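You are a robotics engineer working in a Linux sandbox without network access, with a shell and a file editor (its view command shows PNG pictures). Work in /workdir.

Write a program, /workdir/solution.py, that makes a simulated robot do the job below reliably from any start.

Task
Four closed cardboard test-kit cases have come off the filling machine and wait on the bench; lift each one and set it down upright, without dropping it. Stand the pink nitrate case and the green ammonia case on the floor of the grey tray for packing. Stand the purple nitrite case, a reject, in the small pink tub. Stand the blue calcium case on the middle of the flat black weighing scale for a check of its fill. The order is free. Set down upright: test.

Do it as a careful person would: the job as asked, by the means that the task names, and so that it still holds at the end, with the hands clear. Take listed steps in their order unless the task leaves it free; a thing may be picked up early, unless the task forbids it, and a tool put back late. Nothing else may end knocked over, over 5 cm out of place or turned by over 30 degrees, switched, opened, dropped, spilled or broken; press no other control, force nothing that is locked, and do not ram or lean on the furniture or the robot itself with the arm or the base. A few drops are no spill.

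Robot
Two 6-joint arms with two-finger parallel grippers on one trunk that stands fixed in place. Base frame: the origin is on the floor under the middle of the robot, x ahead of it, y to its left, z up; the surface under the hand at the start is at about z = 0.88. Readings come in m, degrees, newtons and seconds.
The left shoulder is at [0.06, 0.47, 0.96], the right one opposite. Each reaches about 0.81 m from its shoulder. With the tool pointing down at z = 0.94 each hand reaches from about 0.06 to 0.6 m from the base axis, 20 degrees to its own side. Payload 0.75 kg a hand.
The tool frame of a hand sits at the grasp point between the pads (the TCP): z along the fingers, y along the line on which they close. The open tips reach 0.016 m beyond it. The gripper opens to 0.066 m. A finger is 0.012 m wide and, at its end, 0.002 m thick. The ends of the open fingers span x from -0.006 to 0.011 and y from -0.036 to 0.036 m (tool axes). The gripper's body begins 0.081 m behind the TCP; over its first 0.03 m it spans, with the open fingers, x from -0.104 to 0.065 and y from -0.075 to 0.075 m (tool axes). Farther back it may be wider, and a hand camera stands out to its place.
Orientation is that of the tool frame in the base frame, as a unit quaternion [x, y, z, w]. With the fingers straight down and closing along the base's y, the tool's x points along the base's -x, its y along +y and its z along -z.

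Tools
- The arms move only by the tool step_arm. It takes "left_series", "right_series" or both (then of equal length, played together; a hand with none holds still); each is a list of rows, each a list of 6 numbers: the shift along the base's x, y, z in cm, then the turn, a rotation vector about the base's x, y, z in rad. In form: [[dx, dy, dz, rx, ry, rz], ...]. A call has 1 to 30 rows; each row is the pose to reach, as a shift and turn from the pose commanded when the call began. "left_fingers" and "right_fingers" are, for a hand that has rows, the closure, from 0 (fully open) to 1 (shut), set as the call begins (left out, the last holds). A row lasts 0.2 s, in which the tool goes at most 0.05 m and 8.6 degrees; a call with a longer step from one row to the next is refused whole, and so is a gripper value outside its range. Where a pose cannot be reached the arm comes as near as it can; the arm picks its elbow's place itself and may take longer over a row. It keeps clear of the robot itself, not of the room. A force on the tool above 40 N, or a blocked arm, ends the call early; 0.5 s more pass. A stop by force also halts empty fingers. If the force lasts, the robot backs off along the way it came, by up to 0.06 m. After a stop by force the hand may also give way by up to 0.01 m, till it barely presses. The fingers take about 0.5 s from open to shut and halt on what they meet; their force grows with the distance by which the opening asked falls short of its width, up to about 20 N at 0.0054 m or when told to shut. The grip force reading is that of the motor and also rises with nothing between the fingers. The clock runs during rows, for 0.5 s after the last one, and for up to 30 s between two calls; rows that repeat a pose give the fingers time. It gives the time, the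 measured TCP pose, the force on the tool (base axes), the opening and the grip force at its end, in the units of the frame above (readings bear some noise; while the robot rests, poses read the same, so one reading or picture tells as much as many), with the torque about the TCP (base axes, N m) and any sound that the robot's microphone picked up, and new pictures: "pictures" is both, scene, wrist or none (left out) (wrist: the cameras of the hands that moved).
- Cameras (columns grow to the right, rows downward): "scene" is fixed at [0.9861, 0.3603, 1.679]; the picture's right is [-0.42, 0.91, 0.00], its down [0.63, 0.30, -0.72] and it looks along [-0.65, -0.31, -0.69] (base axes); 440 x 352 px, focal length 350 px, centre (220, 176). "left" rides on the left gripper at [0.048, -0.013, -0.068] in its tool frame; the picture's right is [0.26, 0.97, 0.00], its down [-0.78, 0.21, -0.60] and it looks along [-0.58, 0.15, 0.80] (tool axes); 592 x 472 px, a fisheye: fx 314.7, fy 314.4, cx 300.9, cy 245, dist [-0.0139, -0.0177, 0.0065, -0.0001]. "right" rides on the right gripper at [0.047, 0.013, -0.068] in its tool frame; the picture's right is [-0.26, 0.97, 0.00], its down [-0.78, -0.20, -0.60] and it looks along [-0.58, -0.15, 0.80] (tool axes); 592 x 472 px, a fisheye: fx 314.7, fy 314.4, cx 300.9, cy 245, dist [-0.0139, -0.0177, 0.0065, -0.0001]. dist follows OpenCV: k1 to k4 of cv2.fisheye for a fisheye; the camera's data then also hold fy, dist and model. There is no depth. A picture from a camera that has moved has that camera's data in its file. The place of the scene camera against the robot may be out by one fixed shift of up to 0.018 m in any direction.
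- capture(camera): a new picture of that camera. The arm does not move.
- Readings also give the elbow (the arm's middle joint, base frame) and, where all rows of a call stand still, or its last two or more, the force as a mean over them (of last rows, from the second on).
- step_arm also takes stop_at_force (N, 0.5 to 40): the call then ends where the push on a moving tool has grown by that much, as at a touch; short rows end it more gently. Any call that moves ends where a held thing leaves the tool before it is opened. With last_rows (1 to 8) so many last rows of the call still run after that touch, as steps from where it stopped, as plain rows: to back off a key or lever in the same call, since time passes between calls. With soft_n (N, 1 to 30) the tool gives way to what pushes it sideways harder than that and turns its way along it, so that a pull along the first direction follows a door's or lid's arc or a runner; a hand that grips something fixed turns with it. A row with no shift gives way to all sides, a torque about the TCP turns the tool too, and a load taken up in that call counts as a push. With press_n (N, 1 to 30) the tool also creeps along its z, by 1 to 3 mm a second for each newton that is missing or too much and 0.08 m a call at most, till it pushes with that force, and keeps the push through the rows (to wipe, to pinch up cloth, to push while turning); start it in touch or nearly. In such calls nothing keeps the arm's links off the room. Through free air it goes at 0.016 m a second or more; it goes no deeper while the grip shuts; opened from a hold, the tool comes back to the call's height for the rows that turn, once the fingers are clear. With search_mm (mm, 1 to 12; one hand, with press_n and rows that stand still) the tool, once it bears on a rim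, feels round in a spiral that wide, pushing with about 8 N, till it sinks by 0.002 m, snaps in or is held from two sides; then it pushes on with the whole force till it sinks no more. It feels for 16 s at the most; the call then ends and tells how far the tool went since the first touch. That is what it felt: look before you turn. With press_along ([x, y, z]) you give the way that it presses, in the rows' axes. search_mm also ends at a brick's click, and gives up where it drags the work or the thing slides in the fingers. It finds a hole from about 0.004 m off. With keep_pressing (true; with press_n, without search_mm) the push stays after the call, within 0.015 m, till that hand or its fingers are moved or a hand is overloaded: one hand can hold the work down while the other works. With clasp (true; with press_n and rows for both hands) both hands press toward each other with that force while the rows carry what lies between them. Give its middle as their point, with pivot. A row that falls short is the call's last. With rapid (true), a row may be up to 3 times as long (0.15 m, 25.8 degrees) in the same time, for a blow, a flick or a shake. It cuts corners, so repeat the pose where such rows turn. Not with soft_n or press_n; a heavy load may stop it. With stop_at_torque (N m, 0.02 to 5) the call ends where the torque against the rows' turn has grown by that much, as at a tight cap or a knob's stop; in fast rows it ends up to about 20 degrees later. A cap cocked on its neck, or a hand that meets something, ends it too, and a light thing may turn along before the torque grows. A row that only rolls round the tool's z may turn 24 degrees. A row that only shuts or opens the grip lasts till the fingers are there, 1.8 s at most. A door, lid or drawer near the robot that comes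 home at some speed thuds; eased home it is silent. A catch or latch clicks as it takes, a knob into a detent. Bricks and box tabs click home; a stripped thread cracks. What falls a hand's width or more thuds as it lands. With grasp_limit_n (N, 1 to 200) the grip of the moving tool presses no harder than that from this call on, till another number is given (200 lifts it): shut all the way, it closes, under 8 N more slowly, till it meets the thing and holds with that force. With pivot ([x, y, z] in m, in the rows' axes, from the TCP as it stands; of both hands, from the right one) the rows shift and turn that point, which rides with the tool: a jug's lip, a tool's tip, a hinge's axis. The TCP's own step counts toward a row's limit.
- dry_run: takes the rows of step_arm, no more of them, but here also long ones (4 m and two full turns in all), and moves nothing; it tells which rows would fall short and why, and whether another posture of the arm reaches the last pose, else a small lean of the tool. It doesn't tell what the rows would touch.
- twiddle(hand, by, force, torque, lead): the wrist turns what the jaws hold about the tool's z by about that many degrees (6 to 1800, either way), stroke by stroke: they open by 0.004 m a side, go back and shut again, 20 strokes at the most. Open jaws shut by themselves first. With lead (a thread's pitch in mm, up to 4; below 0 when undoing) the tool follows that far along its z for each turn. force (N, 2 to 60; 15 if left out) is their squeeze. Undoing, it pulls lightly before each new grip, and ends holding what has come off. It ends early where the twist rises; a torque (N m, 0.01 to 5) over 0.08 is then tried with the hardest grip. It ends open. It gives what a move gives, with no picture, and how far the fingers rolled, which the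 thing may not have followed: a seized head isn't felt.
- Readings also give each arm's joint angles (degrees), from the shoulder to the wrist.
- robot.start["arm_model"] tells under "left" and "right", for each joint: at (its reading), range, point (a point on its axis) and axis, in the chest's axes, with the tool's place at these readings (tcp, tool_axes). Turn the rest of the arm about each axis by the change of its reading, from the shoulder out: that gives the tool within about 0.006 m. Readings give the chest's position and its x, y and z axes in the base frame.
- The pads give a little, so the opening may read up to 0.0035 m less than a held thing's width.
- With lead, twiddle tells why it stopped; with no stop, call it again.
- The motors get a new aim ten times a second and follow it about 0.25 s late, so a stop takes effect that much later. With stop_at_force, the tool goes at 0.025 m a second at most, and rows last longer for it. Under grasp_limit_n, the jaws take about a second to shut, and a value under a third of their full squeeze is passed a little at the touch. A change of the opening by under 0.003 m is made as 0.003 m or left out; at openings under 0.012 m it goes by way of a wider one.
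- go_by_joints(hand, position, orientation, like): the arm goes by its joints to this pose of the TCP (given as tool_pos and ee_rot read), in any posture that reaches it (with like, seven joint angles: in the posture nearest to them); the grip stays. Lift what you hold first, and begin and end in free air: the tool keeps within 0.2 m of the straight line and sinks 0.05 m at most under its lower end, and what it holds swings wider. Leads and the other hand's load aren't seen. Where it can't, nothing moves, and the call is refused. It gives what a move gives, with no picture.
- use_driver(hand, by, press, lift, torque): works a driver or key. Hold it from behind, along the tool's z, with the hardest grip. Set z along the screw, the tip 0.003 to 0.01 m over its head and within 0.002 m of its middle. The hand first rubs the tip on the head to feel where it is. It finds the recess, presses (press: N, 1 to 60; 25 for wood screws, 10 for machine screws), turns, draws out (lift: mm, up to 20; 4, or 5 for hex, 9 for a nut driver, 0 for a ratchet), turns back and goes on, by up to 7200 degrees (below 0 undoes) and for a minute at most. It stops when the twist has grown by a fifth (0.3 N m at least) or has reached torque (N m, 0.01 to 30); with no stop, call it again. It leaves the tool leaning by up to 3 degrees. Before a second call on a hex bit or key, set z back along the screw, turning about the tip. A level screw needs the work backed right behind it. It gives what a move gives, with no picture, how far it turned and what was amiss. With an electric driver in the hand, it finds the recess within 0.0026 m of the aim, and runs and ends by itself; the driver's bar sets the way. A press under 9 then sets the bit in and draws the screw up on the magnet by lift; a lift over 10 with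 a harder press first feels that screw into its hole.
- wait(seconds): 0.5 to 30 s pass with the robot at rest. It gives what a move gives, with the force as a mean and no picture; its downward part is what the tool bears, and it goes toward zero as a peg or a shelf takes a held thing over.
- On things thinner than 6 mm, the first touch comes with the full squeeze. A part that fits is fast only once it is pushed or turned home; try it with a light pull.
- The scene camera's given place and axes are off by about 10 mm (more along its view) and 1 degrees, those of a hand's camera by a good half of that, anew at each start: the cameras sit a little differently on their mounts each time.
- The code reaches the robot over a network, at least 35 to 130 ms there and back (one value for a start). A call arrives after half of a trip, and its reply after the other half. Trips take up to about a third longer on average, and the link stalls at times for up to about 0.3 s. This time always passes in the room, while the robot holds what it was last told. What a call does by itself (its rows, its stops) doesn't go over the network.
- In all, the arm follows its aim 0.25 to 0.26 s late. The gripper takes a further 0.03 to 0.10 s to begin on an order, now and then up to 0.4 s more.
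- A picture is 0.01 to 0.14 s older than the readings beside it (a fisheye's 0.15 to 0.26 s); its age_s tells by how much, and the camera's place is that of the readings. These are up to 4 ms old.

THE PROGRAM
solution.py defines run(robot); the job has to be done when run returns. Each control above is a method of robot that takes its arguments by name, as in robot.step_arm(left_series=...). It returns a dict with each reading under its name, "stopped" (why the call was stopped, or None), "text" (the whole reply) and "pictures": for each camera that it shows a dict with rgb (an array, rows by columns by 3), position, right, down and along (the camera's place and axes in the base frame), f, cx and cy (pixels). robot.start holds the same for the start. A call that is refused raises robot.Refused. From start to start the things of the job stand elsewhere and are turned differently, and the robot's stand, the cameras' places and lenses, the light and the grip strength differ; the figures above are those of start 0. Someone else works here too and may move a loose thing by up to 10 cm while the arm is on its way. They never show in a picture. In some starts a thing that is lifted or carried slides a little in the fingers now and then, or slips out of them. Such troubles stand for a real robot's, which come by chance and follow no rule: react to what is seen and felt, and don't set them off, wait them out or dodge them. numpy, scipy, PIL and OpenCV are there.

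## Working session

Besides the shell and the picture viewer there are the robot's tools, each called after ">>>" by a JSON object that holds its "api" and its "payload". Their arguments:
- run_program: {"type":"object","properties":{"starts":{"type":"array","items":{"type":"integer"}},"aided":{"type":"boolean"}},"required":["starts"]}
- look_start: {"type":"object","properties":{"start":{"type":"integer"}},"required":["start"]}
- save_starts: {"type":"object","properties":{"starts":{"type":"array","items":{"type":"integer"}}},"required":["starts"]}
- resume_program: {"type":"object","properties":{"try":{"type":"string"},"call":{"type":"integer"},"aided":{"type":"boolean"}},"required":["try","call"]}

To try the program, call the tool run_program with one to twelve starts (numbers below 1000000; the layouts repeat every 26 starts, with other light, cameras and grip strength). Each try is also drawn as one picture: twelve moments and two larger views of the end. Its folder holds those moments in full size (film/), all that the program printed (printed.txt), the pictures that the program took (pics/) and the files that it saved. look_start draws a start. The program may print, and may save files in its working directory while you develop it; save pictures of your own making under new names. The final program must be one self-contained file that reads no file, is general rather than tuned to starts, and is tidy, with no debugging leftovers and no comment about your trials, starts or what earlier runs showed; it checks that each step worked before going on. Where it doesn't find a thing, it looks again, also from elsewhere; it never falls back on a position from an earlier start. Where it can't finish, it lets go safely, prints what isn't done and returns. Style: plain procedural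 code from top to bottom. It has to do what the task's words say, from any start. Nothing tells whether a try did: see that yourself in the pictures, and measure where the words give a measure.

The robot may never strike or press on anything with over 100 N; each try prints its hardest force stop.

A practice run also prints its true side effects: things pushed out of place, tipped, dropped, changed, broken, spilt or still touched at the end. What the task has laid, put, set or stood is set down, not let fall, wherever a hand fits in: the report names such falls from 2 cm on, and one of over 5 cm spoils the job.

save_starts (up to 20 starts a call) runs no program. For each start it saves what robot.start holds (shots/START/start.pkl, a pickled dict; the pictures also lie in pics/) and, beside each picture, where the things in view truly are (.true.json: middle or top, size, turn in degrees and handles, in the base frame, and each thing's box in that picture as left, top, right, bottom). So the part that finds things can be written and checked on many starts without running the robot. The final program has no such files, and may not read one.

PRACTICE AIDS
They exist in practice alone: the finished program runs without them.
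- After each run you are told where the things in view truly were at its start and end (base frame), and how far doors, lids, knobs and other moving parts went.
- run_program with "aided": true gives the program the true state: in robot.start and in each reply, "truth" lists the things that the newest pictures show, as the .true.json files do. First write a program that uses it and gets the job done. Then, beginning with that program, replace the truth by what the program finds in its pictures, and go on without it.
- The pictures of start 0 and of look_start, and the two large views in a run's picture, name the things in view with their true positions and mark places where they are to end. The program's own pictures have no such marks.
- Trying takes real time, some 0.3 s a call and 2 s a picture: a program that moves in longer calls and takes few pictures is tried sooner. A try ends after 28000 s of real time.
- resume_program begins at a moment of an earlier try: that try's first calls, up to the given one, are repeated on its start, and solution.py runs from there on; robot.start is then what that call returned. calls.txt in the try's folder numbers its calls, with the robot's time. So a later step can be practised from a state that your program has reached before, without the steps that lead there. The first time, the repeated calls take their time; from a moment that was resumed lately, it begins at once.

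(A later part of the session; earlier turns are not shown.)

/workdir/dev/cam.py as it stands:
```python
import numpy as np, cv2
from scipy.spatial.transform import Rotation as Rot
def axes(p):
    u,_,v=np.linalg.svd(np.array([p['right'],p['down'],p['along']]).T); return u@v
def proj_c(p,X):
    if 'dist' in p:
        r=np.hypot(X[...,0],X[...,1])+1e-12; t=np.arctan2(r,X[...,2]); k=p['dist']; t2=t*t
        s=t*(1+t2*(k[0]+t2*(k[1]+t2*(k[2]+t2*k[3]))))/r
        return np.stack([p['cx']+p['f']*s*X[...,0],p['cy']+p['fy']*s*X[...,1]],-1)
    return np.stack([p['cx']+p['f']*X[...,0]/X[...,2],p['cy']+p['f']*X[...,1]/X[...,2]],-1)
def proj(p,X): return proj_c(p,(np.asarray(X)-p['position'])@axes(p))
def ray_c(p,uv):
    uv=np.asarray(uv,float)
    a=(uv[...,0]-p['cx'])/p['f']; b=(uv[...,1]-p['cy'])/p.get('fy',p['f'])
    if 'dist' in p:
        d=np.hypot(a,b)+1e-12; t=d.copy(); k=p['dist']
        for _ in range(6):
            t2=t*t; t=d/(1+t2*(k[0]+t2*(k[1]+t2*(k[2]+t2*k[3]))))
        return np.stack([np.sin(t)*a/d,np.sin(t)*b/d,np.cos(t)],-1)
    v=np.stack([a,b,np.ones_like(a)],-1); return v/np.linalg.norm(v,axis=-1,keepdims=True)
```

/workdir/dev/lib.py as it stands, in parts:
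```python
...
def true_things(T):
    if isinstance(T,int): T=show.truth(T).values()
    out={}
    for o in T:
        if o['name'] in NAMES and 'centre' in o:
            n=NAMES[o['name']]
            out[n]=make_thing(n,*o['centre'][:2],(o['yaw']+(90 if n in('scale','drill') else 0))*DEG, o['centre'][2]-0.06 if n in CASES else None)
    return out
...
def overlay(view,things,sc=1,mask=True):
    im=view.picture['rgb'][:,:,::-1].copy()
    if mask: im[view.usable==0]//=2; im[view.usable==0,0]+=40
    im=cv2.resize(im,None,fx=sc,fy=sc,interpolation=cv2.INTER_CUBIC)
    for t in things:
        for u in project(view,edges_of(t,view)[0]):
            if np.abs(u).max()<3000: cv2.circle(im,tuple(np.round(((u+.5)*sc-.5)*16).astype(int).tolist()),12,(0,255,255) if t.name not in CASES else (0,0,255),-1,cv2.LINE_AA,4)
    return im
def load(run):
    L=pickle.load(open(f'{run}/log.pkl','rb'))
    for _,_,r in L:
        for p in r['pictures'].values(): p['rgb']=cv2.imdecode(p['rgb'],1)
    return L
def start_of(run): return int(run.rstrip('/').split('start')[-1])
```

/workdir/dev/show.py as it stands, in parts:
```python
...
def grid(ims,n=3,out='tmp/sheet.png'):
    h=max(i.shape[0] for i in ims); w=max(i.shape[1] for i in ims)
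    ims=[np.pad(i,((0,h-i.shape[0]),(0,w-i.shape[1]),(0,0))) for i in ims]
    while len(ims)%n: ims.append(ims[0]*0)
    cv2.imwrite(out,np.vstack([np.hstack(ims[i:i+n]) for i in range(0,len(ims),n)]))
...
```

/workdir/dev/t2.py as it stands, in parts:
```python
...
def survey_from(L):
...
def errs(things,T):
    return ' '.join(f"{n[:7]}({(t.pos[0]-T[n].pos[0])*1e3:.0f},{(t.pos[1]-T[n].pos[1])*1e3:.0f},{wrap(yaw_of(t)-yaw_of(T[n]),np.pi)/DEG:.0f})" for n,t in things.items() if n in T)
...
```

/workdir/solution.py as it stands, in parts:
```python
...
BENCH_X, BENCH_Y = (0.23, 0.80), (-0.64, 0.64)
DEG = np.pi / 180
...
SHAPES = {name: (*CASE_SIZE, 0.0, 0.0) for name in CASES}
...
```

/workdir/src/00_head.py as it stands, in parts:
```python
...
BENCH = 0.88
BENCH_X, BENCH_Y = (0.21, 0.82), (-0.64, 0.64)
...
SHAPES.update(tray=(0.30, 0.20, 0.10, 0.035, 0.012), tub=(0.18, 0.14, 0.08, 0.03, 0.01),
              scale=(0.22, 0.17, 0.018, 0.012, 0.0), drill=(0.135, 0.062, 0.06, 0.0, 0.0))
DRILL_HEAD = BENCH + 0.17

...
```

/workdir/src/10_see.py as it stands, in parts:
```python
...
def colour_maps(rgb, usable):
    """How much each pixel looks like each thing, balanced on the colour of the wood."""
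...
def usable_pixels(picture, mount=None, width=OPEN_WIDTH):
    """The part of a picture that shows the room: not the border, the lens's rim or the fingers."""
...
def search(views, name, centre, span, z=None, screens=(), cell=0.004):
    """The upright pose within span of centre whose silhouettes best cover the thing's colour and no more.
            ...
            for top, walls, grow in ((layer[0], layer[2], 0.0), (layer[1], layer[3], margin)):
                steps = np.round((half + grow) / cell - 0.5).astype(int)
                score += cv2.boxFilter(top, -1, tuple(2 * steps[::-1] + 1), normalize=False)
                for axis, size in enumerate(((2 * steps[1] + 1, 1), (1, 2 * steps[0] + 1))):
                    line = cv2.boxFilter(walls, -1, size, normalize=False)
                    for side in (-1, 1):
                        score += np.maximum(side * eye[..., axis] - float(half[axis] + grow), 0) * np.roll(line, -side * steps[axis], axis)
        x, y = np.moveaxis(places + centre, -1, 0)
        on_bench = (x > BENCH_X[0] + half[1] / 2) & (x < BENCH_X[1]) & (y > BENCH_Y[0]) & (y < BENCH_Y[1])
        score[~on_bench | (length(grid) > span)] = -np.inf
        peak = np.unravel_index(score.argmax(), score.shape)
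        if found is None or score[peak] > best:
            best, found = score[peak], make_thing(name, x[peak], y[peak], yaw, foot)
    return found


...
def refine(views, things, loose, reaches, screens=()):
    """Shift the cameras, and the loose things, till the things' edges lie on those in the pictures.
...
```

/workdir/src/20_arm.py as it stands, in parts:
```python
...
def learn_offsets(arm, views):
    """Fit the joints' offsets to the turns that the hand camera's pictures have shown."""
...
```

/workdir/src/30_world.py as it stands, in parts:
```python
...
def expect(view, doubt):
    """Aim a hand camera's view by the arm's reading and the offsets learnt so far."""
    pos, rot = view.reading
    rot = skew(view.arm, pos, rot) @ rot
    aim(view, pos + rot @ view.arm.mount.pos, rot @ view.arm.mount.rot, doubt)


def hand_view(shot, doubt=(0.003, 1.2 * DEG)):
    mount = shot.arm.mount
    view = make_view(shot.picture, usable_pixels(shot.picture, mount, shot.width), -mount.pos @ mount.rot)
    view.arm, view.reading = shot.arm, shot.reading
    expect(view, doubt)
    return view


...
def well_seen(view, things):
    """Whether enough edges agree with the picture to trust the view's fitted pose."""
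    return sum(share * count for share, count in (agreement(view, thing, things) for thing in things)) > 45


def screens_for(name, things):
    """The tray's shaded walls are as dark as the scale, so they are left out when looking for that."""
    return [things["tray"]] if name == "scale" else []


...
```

```bash
cd /workdir && cat dev/show.py && time python3 dev/t2.py runs/004_start*
```

```text
import pickle,sys,numpy as np,cv2
def grid(ims,n=3,out='tmp/sheet.png'):
    h=max(i.shape[0] for i in ims); w=max(i.shape[1] for i in ims)
    ims=[np.pad(i,((0,h-i.shape[0]),(0,w-i.shape[1]),(0,0))) for i in ims]
    while len(ims)%n: ims.append(ims[0]*0)
    cv2.imwrite(out,np.vstack([np.hstack(ims[i:i+n]) for i in range(0,len(ims),n)]))
from cam import *
import json
def Rz(a): return Rot.from_rotvec([0,0,a]).as_matrix()
def box_edges(size):
    s=np.array(size)/2; E=[]
    for ax in range(3):
        for a in(-1,1):
            for b in(-1,1):
                v=np.zeros((12,3)); v[:,ax]=np.linspace(-1,1,12); v[:,(ax+1)%3]=a; v[:,(ax+2)%3]=b; E.append(v*s)
    return E
def truth(s):
    T={}
    for c in('scene','left','right'):
        for o in json.load(open(f'shots/{s%26}/pics/000_{c}.true.json'))['things']:
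            if 'size' in o and 'centre' in o: T[o['name']]=o
            if o['name']=='bench scale pan' : T['bench scale']={'name':'bench scale','centre':[o['top'][0]+0.018,o['top'][1],0.889],'size':[.17,.22,.018],'yaw':90.}
    return T
def draw(im,p,pts,col=(0,255,255),sc=1):
    uv=(proj(p,pts)+0.5)*sc-0.5
    if np.abs(uv).max()<5000: cv2.polylines(im,[np.round(uv*16).astype(np.int32)],False,col,1,cv2.LINE_AA,4)
def draw_truth(im,p,T,sc=1):
    for n,o in T.items():
        if any(k in n for k in('kit','tray','tub','scale')):
            for e in box_edges(o['size']): draw(im,p,e@Rz(np.radians(o['yaw'])).T+o['centre'],sc=sc)
14 nitrate(-1,-2,0) ammonia(-1,-2,0) nitrite(-0,0,0) calcium(-1,-2,-0) tray(-2,-2,0) tub(-1,-1,0) scale(-1,-3,0) drill(-4,-1,-15) 12.1s
     [-0.387 -0.046  1.479 -0.239  2.725] 6 [0.1 0.3 0.1 0.5 0.3 0.2]
     [ 0.293 -0.156 -3.282 -0.739 -0.068] 6 [0.2 0.6 0.5 0.4 0.4 0.4]
17 nitrate(5,-8,1) ammonia(2,-1,0) nitrite(1,1,1) calcium(4,-6,1) tray(3,-6,0) tub(4,1,-1) scale(-3,-4,1) drill(24,395,-21) 12.3s
     [ 0.424 -0.145 -0.102 -0.666 -2.365] 6 [0.3 0.2 0.3 0.5 0.2 0.3]
     [-0.092 -0.716  0.692 -2.819  1.556] 6 [0.3 0.7 0.6 0.4 0.7 0.6]
20 nitrate(-1,1,1) ammonia(-3,1,0) nitrite(-4,4,-0) calcium(0,0,-0) tray(-1,1,0) tub(-1,2,1) scale(-1,2,-0) 12.1s
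     [ 0.015  0.128  2.757  0.496 -0.777] 6 [0.3 0.4 0.4 0.5 0.2 0.3]
     [-0.433  0.28   0.014  1.129  3.273] 5 [0.5 0.5 0.4 0.3 0.7]
31 nitrate(-1,1,-0) ammonia(-2,1,1) nitrite(-2,1,-0) calcium(2,1,0) tray(-1,3,0) tub(-2,1,0) scale(-842,-394,0) drill(-220,396,3) 12.7s
     [-0.038  0.03  -0.312  0.152  0.892] 6 [0.2 0.3 0.2 0.2 0.4 0.3]
     [ 0.275  0.405  3.702  1.596 -3.409] 6 [0.2 0.1 0.5 0.7 0.8 0.8]
35 nitrate(4,-3,0) ammonia(1,1,1) nitrite(0,1,0) calcium(3,-3,0) tray(3,-3,0) tub(1,1,-0) scale(-1,-1,-0) drill(15,-4,-15) 12.6s
     [ 0.142 -0.299  0.051 -1.206 -1.235] 6 [0.4 0.2 0.2 0.5 0.2 0.3]
     [-0.114 -0.412  2.039 -1.581  0.923] 6 [0.2 0.2 0.4 0.6 0.3 0.6]
4 nitrate(2,-1,-0) ammonia(1,0,1) nitrite(5,11,1) calcium(4,-1,0) tray(-22,0,-0) tub(2,4,1) scale(4,-1,0) drill(14,2,-27) 12.1s
     [-0.122  0.044 -0.883  0.173  1.833] 6 [0.5 0.7 0.4 0.5 0.6 0.4]
     [ 0.141  0.052  1.344  0.213 -1.569] 6 [0.4 0.4 0.3 0.2 0.4 0.6]
6 nitrate(-1,-1,-0) ammonia(-2,2,0) nitrite(-4,3,1) calcium(-1,-1,-1) tray(-1,-1,0) tub(-1,2,1) scale(-5,2,0) drill(-179,396,-3) 12.1s
     [ 0.009 -0.207  3.4   -0.763 -0.896] 6 [0.2 0.6 0.7 0.4 0.4 0.2]
     [ 0.078  0.247 -0.805  1.     0.51 ] 6 [0.2 0.2 0.5 0.6 0.4 0.5]
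8 nitrate(4,-2,1) ammonia(1,6,0) nitrite(2,7,-0) calcium(5,-3,2) tray(2,-2,-0) tub(4,6,-0) scale(-453,-66,-0) drill(-272,395,-3) 11.2s
     [-0.087 -0.639  4.429 -2.624 -1.166] 6 [0.6 0.8 0.6 0.8 0.6 0.2]
     [ 0.451 -0.594  2.747 -2.408 -3.647] 6 [0.2 0.2 0.2 0.6 0.6 0.6]
real	1m37.873s
user	1m37.525s
sys	0m0.370s
```

View /workdir/start0/pics/000_scene.png

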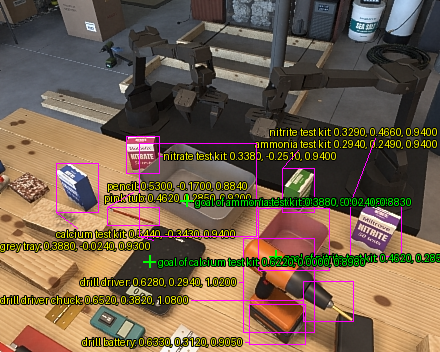

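View /workdir/tmp/sheet.png

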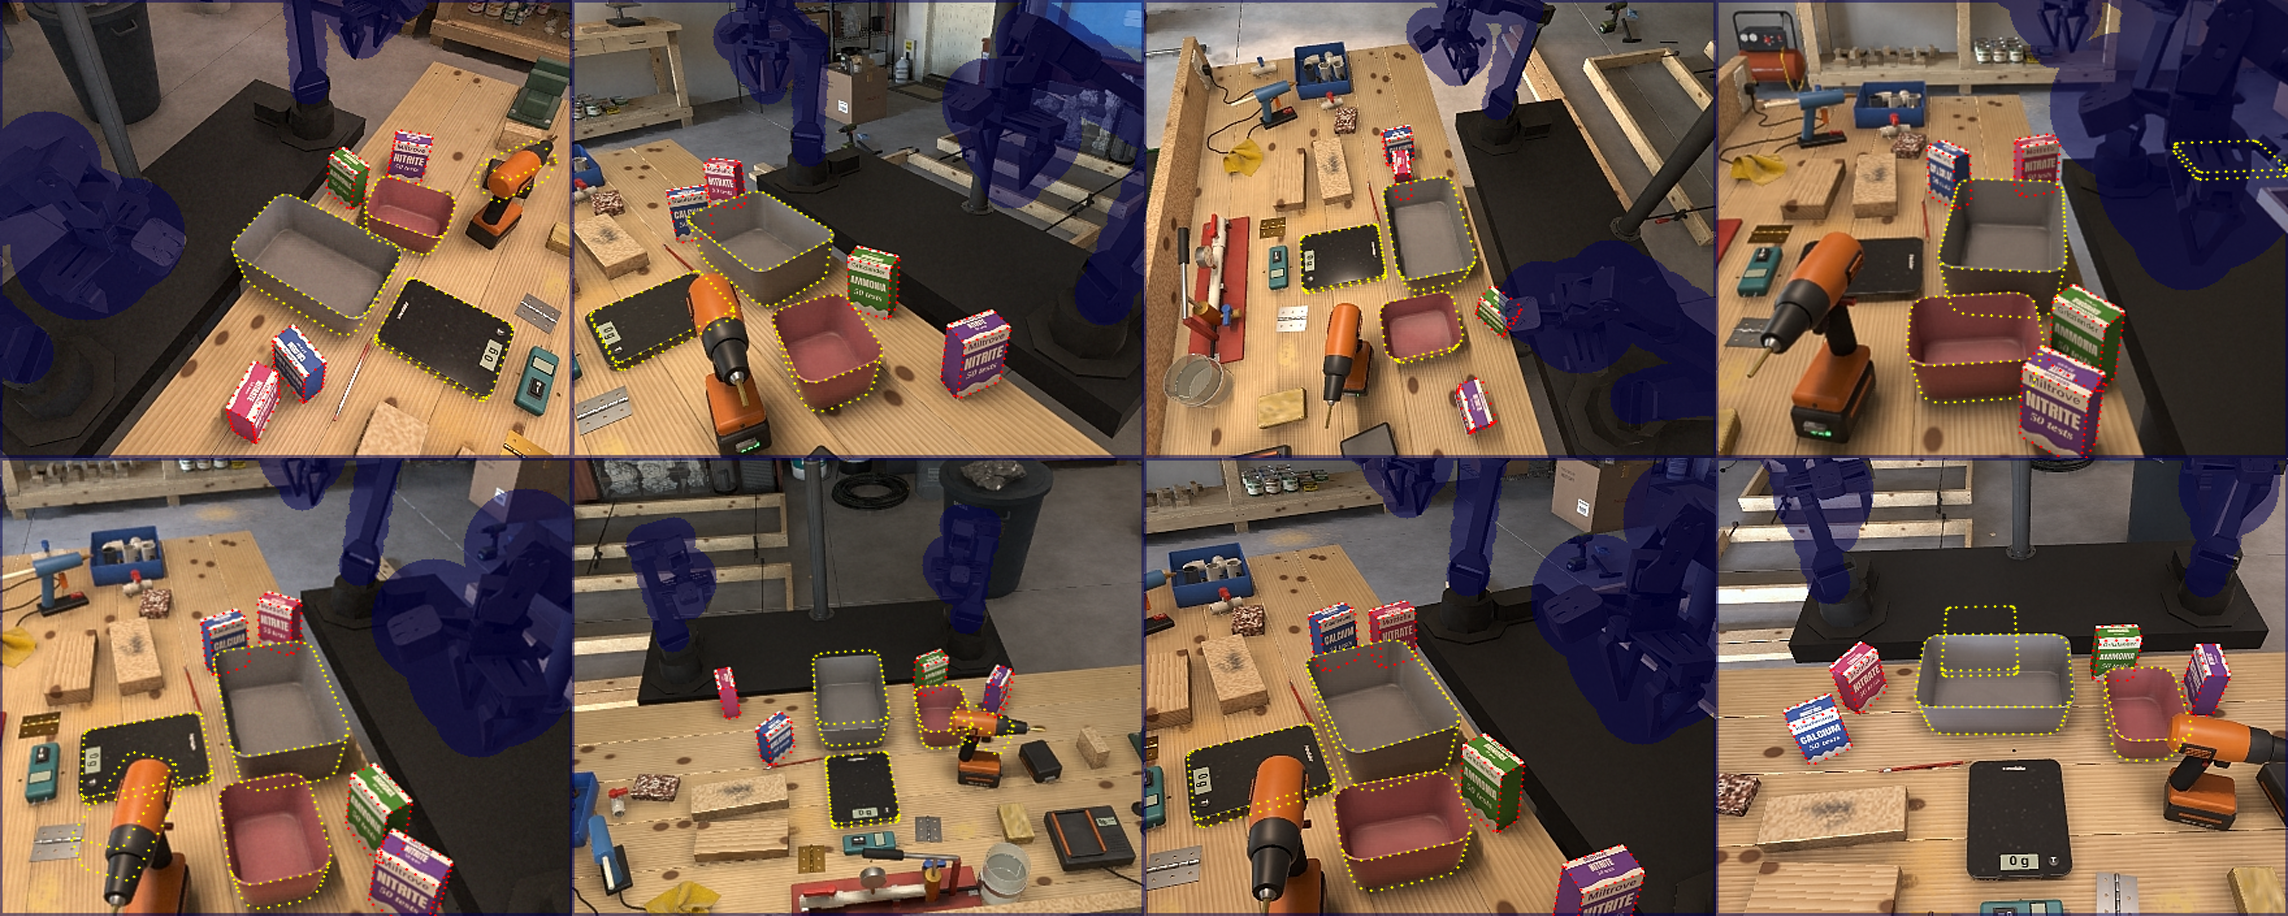

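```bash
cd /workdir && cat > dev/t3.py <<'EOF'
from lib import *
ims=[]
for s in (17,31,6,8):
    L=load(f'runs/004_start{s}')
    ps=[r['pictures']['scene'] for n,k,r in L if 'scene' in r['pictures']][1:2]+[r['pictures']['left'] for n,k,r in L if 'left' in r['pictures']][2:3]
    for p in ps:
        m=colour_maps(p['rgb'],usable_pixels(p))
        im=p['rgb'][:,:,::-1].copy()
        im2=(np.dstack([m['tub'],m['drill'],m['wood']*0.4])*255).astype(np.uint8)
        ims+=[cv2.resize(im,(440,352)),cv2.resize(im2,(440,352))]
grid(ims,4)
EOF
python3 dev/t3.py
```

```text
(no output)
```

View /workdir/tmp/sheet.png

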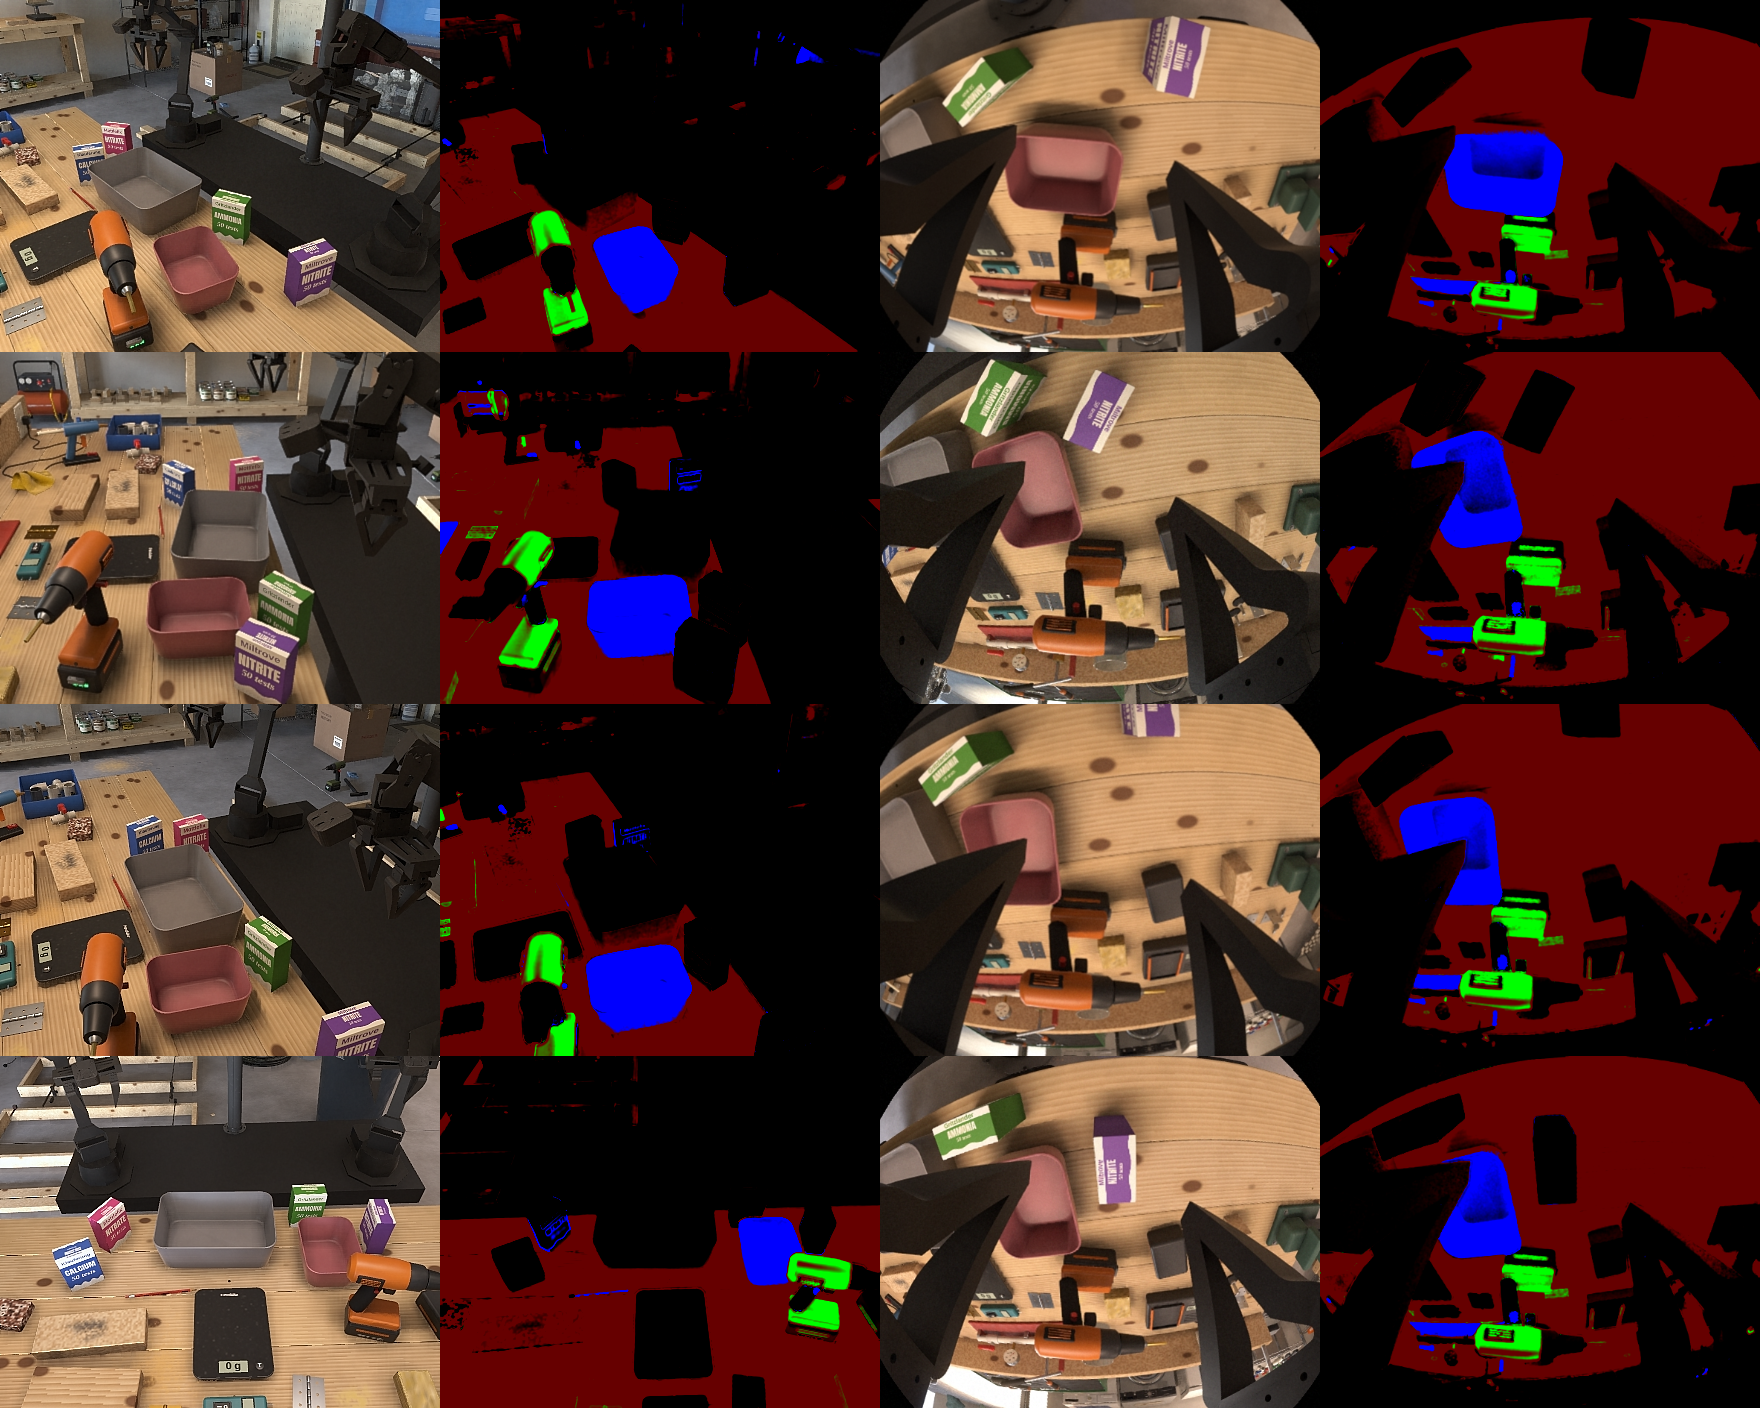

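```bash
cd /workdir && python3 - <<'EOF'
import re
p='src/00_head.py'; s=open(p).read()
s=s.replace("drill=(0.135, 0.062, 0.06, 0.0, 0.0)","drill=(0.10, 0.042, 0.042, 0.0, 0.0)").replace("DRILL_HEAD = BENCH + 0.17","DRILL_HEAD = BENCH + 0.18")
open(p,'w').write(s)
p='src/10_see.py'; s=open(p).read()
s=s.replace("(x > BENCH_X[0] + half[1] / 2)","(x > BENCH_X[0] + half[1] * (2.0 if name == \"scale\" else 0.5))")
open(p,'w').write(s)
EOF
python3 dev/t2.py runs/004_start* | grep -v '^  '; python3 -c "
import json
for o in json.load(open('shots/0/pics/000_scene.true.json'))['things']: print({k:v for k,v in o.items() if k!='box'})"
```

```text
14 nitrate(-1,-2,0) ammonia(-1,-2,0) nitrite(-0,0,0) calcium(-1,-2,-0) tray(-2,-2,0) tub(-1,-1,0) scale(-1,-3,0) drill(-6,-13,3) 11.2s
17 nitrate(5,-8,1) ammonia(2,-1,0) nitrite(1,1,1) calcium(4,-6,1) tray(3,-6,0) tub(4,1,-1) scale(-2,-4,1) drill(-5,-12,15) 11.4s
20 nitrate(-1,1,1) ammonia(-3,1,0) nitrite(-4,4,-0) calcium(0,0,-0) tray(-1,1,0) tub(-1,2,1) scale(-1,2,-0) 11.1s
31 nitrate(2,-0,-0) ammonia(-1,2,1) nitrite(-2,3,0) calcium(4,-0,-0) tray(1,3,0) tub(-1,3,0) scale(-1,5,0) drill(-6,-9,3) 11.1s
35 nitrate(4,-3,1) ammonia(1,1,1) nitrite(0,1,0) calcium(3,-3,0) tray(3,-3,0) tub(1,1,-0) scale(-1,-1,-0) drill(-7,-11,3) 10.9s
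4 nitrate(2,-1,-0) ammonia(1,0,1) nitrite(5,11,1) calcium(4,-1,0) tray(-23,0,-0) tub(2,4,1) scale(4,-1,0) drill(-1,-9,-3) 11.0s
6 nitrate(-1,-1,-0) ammonia(-2,2,0) nitrite(-4,3,1) calcium(-0,-1,-1) tray(-1,-1,0) tub(-1,2,1) scale(-5,2,0) drill(-9,-9,3) 10.9s
8 nitrate(4,-4,1) ammonia(1,7,0) nitrite(2,8,-0) calcium(4,-4,2) tray(2,-3,0) tub(3,8,-0) scale(-1,3,0) drill(-262,396,3) 10.6s
{'name': 'nitrate test kit', 'centre': [0.338, -0.251, 0.94], 'size': [0.085, 0.045, 0.12], 'yaw': 117.0, 'tilt': 0, 'foot_top_z': [0.88, 1.0]}
{'name': 'grey tray', 'top': [0.388, -0.024, 0.883], 'size': [0.24, 0.14], 'yaw': -98.0}
{'name': 'ammonia test kit', 'centre': [0.294, 0.249, 0.94], 'size': [0.085, 0.045, 0.12], 'yaw': 170.0, 'tilt': 0, 'foot_top_z': [0.88, 1.0]}
{'name': 'nitrite test kit', 'centre': [0.329, 0.466, 0.94], 'size': [0.085, 0.045, 0.12], 'yaw': 81.0, 'tilt': 0, 'foot_top_z': [0.88, 1.0]}
{'name': 'pink tub', 'top': [0.462, 0.285, 0.883], 'size': [0.12, 0.08], 'yaw': -11.0}
{'name': 'calcium test kit', 'centre': [0.544, -0.343, 0.94], 'size': [0.085, 0.045, 0.12], 'yaw': -102.0, 'tilt': 0, 'foot_top_z': [0.88, 1.0]}
{'name': 'bench scale pan', 'top': [0.622, 0.0, 0.898], 'size': [0.146, 0.14], 'yaw': 90.0}
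{'name': 'grey tray', 'centre': [0.388, -0.024, 0.93], 'size': [0.3, 0.2, 0.1], 'yaw': -98.0, 'tilt': 0, 'foot_top_z': [0.88, 0.98]}
{'name': 'pink tub', 'centre': [0.462, 0.285, 0.92], 'size': [0.18, 0.14, 0.08], 'yaw': -11.0, 'tilt': 0, 'foot_top_z': [0.88, 0.96]}
{'name': 'drill driver direction switch', 'centre': [0.622, 0.288, 1.044], 'moves': 'slides', 'axis': [0.97, -0.26, 0.0], 'now': -0.005, 'shut_open': [-0.005, 0.005]}
{'name': 'pencil', 'centre': [0.53, -0.17, 0.884], 'size': [0.172, 0.008, 0.008], 'yaw': 95.0, 'tilt': 0, 'foot_top_z': [0.88, 0.888]}
{'name': 'drill driver', 'centre': [0.628, 0.294, 1.02], 'size': [0.066, 0.137, 0.18], 'yaw': -15.0, 'tilt': 180, 'foot_top_z': [0.93, 1.11]}
{'name': 'drill driver trigger', 'centre': [0.634, 0.314, 1.033], 'handles': [[0.637, 0.325, 1.033]], 'moves': 'slides', 'axis': [-0.26, -0.97, 0.0], 'now': -0.0, 'shut_open': [0.0, 0.008]}
{'name': 'assembly bench second drawer', 'centre': [0.445, 0.245, 0.768], 'handles': [[0.242, 0.245, 0.783]], 'moves': 'slides', 'axis': [-1.0, 0.0, 0.0], 'now': 0.0, 'shut_open': [0.0, 0.34]}
{'name': 'drill battery', 'centre': [0.633, 0.312, 0.905], 'size': [0.072, 0.108, 0.05], 'yaw': -15.0, 'tilt': 180, 'foot_top_z': [0.88, 0.93]}
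{'name': 'drill driver chuck', 'centre': [0.652, 0.382, 1.08], 'moves': 'turns', 'axis': [0.26, 0.97, 0.0], 'pivot': [0.647, 0.362, 1.08], 'now': 0.0, 'shut_open': [0.0, 360.0]}
```

```bash
cd /workdir && cat > dev/t4.py <<'EOF'
from t2 import *
s=sys.argv[1]
cell,views=survey_from(load(s)); T=true_things(start_of(s))
print(errs(cell.things,T))
grid([overlay(v,cell.things.values(),1) for v in views[1:]],4)
EOF
python3 dev/t4.py runs/004_start4
```

```text
nitrate(2,-1,-0) ammonia(1,0,1) nitrite(5,11,1) calcium(4,-1,0) tray(-23,0,-0) tub(2,4,1) scale(4,-1,0) drill(-1,-9,-3)
```

View /workdir/tmp/sheet.png

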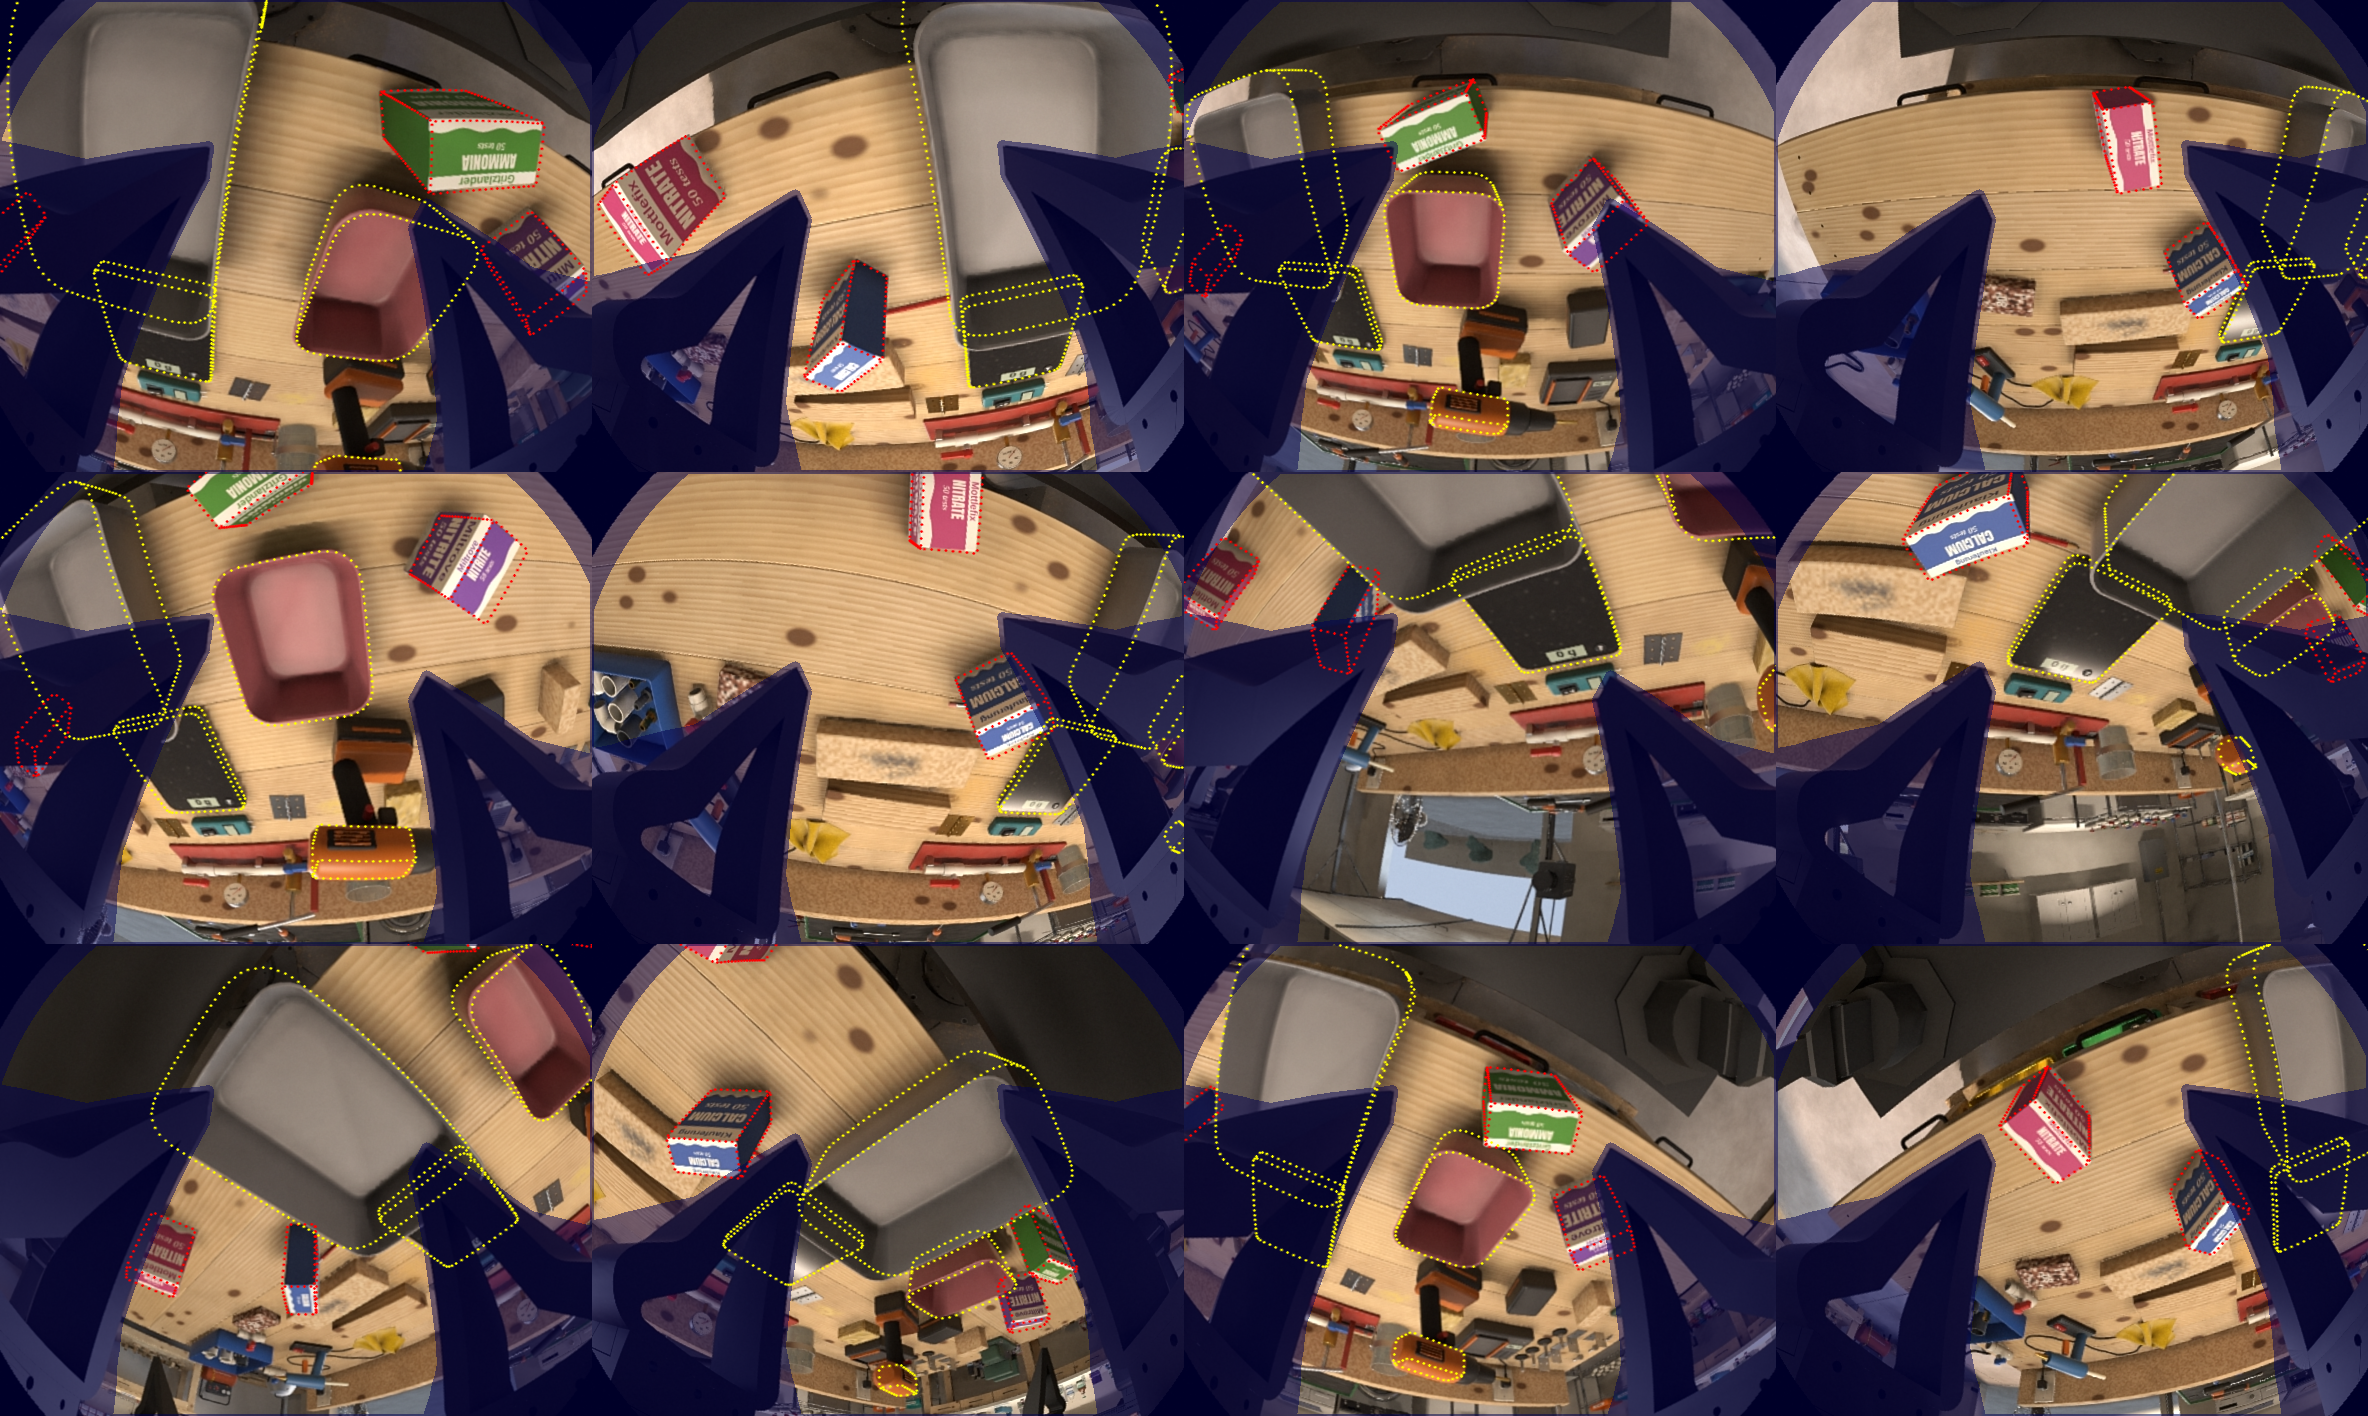

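```bash
cd /workdir && cat > dev/t5.py <<'EOF'
import t2
from t2 import *
import lib
def variant(rounds):
    def map_bench(cell, scene, shots):
        hands = [hand_view(shot, (0.003, 3 * DEG)) for shot in shots]
        views = [scene, *hands]
        middle = np.array([np.mean(BENCH_X), np.mean(BENCH_Y)])
        things = {}
        names=[n for n in SHAPES if n!='drill']
        for name in names:
            things[name] = search(views, name, middle, 0.68, screens=screens_for(name, things), cell=0.012)
        for srch,reaches, doubt in rounds:
            if srch:
              for name in names:
                things[name] = search(views, name, things[name].pos[:2], 0.04, screens=screens_for(name, things))
            if os.environ.get('V'): print('   s',errs(things,TT))
            fitted = list(things.values())
            refine(views, fitted, dict.fromkeys(things, UPRIGHT), reaches)
            if os.environ.get('V'): print('   r',errs(things,TT))
            for arm in cell.arms:
                arm.sightings = []
                own = [view for view in hands if view.arm is arm]
                learn_offsets(arm, [view for view in own if well_seen(view, fitted)] or own)
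            for view in hands:
                keep=view.pos,view.rot
                expect(view, (0.003, doubt * DEG))
        things['drill']=search(views,'drill',middle,0.68,cell=0.012)
        cell.things = things
        return views
    return map_bench
import os
V={'a':((1,(36,24,14),1.5),(1,(24,14,8),1),(0,(14,8,4,4),1)),
   'b':((1,(36,24,14),1.5),(1,(30,24,14,8,4),1),(0,(14,8,4,4),1))}
t2.map_bench=variant(V[sys.argv[1]])
for run_ in sys.argv[2:]:
    TT=true_things(start_of(run_))
    t0=time.time(); cell,views=survey_from(load(run_))
    print(sys.argv[1],start_of(run_),errs(cell.things,TT),f'{time.time()-t0:.1f}s')
EOF
(python3 dev/t5.py a runs/004_start* > tmp/a.txt &  python3 dev/t5.py b runs/004_start* > tmp/b.txt; wait); cat tmp/a.txt tmp/b.txt; V=1 python3 dev/t5.py b runs/004_start4
```

```text
a 14 nitrate(0,-3,0) ammonia(-1,-2,0) nitrite(1,0,0) calcium(-0,-3,-0) tray(-1,-2,0) tub(-1,-1,-0) scale(-1,-3,0) drill(-17,-18,15) 9.7s
a 17 nitrate(6,-8,1) ammonia(3,-1,0) nitrite(1,1,1) calcium(6,-6,1) tray(4,-6,1) tub(4,0,-0) scale(4,-3,0) drill(-7,-16,15) 9.8s
a 20 nitrate(-1,1,1) ammonia(-3,1,0) nitrite(-4,4,-0) calcium(1,0,-1) tray(-1,1,0) tub(-0,2,1) scale(-0,2,0) 9.4s
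a 31 nitrate(2,2,-0) ammonia(-0,2,1) nitrite(-1,3,0) calcium(6,1,2) tray(2,3,0) tub(-0,3,0) scale(0,6,0) drill(-17,-4,15) 10.0s
a 35 nitrate(4,-3,1) ammonia(1,1,1) nitrite(1,1,0) calcium(4,-3,0) tray(3,-3,0) tub(1,1,-0) scale(1,-1,-0) drill(-17,-6,15) 9.8s
a 4 nitrate(2,-1,0) ammonia(1,-0,1) nitrite(1,4,0) calcium(3,-1,1) tray(3,-0,-0) tub(2,3,1) scale(2,-0,-0) drill(-17,-8,15) 9.5s
a 6 nitrate(-1,0,-0) ammonia(-2,1,0) nitrite(-4,2,1) calcium(-0,-0,-2) tray(-1,1,0) tub(-2,1,1) scale(-3,3,0) drill(-17,-16,15) 9.5s
a 8 nitrate(3,-2,1) ammonia(2,5,0) nitrite(2,7,-0) calcium(4,-3,3) tray(2,-1,-0) tub(2,5,-0) scale(-2,4,-0) drill(-19,-4,15) 9.3s
b 14 nitrate(-0,-3,0) ammonia(-1,-2,0) nitrite(0,0,0) calcium(-0,-3,-0) tray(-2,-2,0) tub(-1,-1,-0) scale(-1,-3,0) drill(-17,-18,15) 10.2s
b 17 nitrate(5,-8,1) ammonia(2,-1,0) nitrite(1,1,1) calcium(4,-6,1) tray(3,-6,0) tub(3,0,-0) scale(-0,-3,1) drill(-19,-16,15) 10.3s
b 20 nitrate(-1,1,1) ammonia(-3,1,0) nitrite(-4,4,-0) calcium(0,0,-0) tray(-1,1,0) tub(-1,2,1) scale(-2,2,-0) 10.1s
b 31 nitrate(1,2,-0) ammonia(-1,2,1) nitrite(-2,3,0) calcium(5,1,2) tray(1,3,0) tub(-1,3,0) scale(-1,6,0) drill(-17,-4,15) 10.0s
b 35 nitrate(4,-3,1) ammonia(1,0,1) nitrite(0,1,0) calcium(3,-3,0) tray(3,-3,0) tub(1,1,-0) scale(0,-1,-0) drill(-17,-6,15) 10.0s
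b 4 nitrate(2,-1,0) ammonia(1,-0,0) nitrite(0,4,0) calcium(3,-1,0) tray(2,-0,-0) tub(1,3,1) scale(1,-0,-0) drill(-17,-8,15) 9.7s
b 6 nitrate(-2,0,-0) ammonia(-3,1,0) nitrite(-4,2,1) calcium(-1,-0,-2) tray(-2,1,0) tub(-3,1,1) scale(-5,3,0) drill(-17,-16,15) 10.0s
b 8 nitrate(4,-1,1) ammonia(2,5,0) nitrite(1,7,-0) calcium(5,-2,3) tray(2,-1,-0) tub(2,6,-0) scale(0,5,0) drill(-19,-4,15) 9.8s
   s nitrate(3,-3,-11) ammonia(7,5,9) nitrite(5,19,6) calcium(17,-5,0) tray(-10,2,1) tub(13,14,2) scale(11,6,0)
   r nitrate(4,-4,1) ammonia(2,1,1) nitrite(4,10,-1) calcium(7,-1,1) tray(5,0,0) tub(4,5,1) scale(6,1,0)
   s nitrate(4,-0,-5) ammonia(4,-3,3) nitrite(8,17,0) calcium(10,1,0) tray(-23,-4,1) tub(8,5,2) scale(-2,1,0)
   r nitrate(2,-2,0) ammonia(1,-0,1) nitrite(2,6,-1) calcium(4,-1,1) tray(3,-0,-0) tub(2,3,1) scale(3,-0,0)
   s nitrate(2,-2,0) ammonia(1,-0,1) nitrite(2,6,-1) calcium(4,-1,1) tray(3,-0,-0) tub(2,3,1) scale(3,-0,0)
   r nitrate(2,-1,0) ammonia(1,-0,0) nitrite(0,4,0) calcium(3,-1,0) tray(2,-0,-0) tub(1,3,1) scale(1,-0,-0)
b 4 nitrate(2,-1,0) ammonia(1,-0,0) nitrite(0,4,0) calcium(3,-1,0) tray(2,-0,-0) tub(1,3,1) scale(1,-0,-0) drill(-17,-8,15) 9.9s
```

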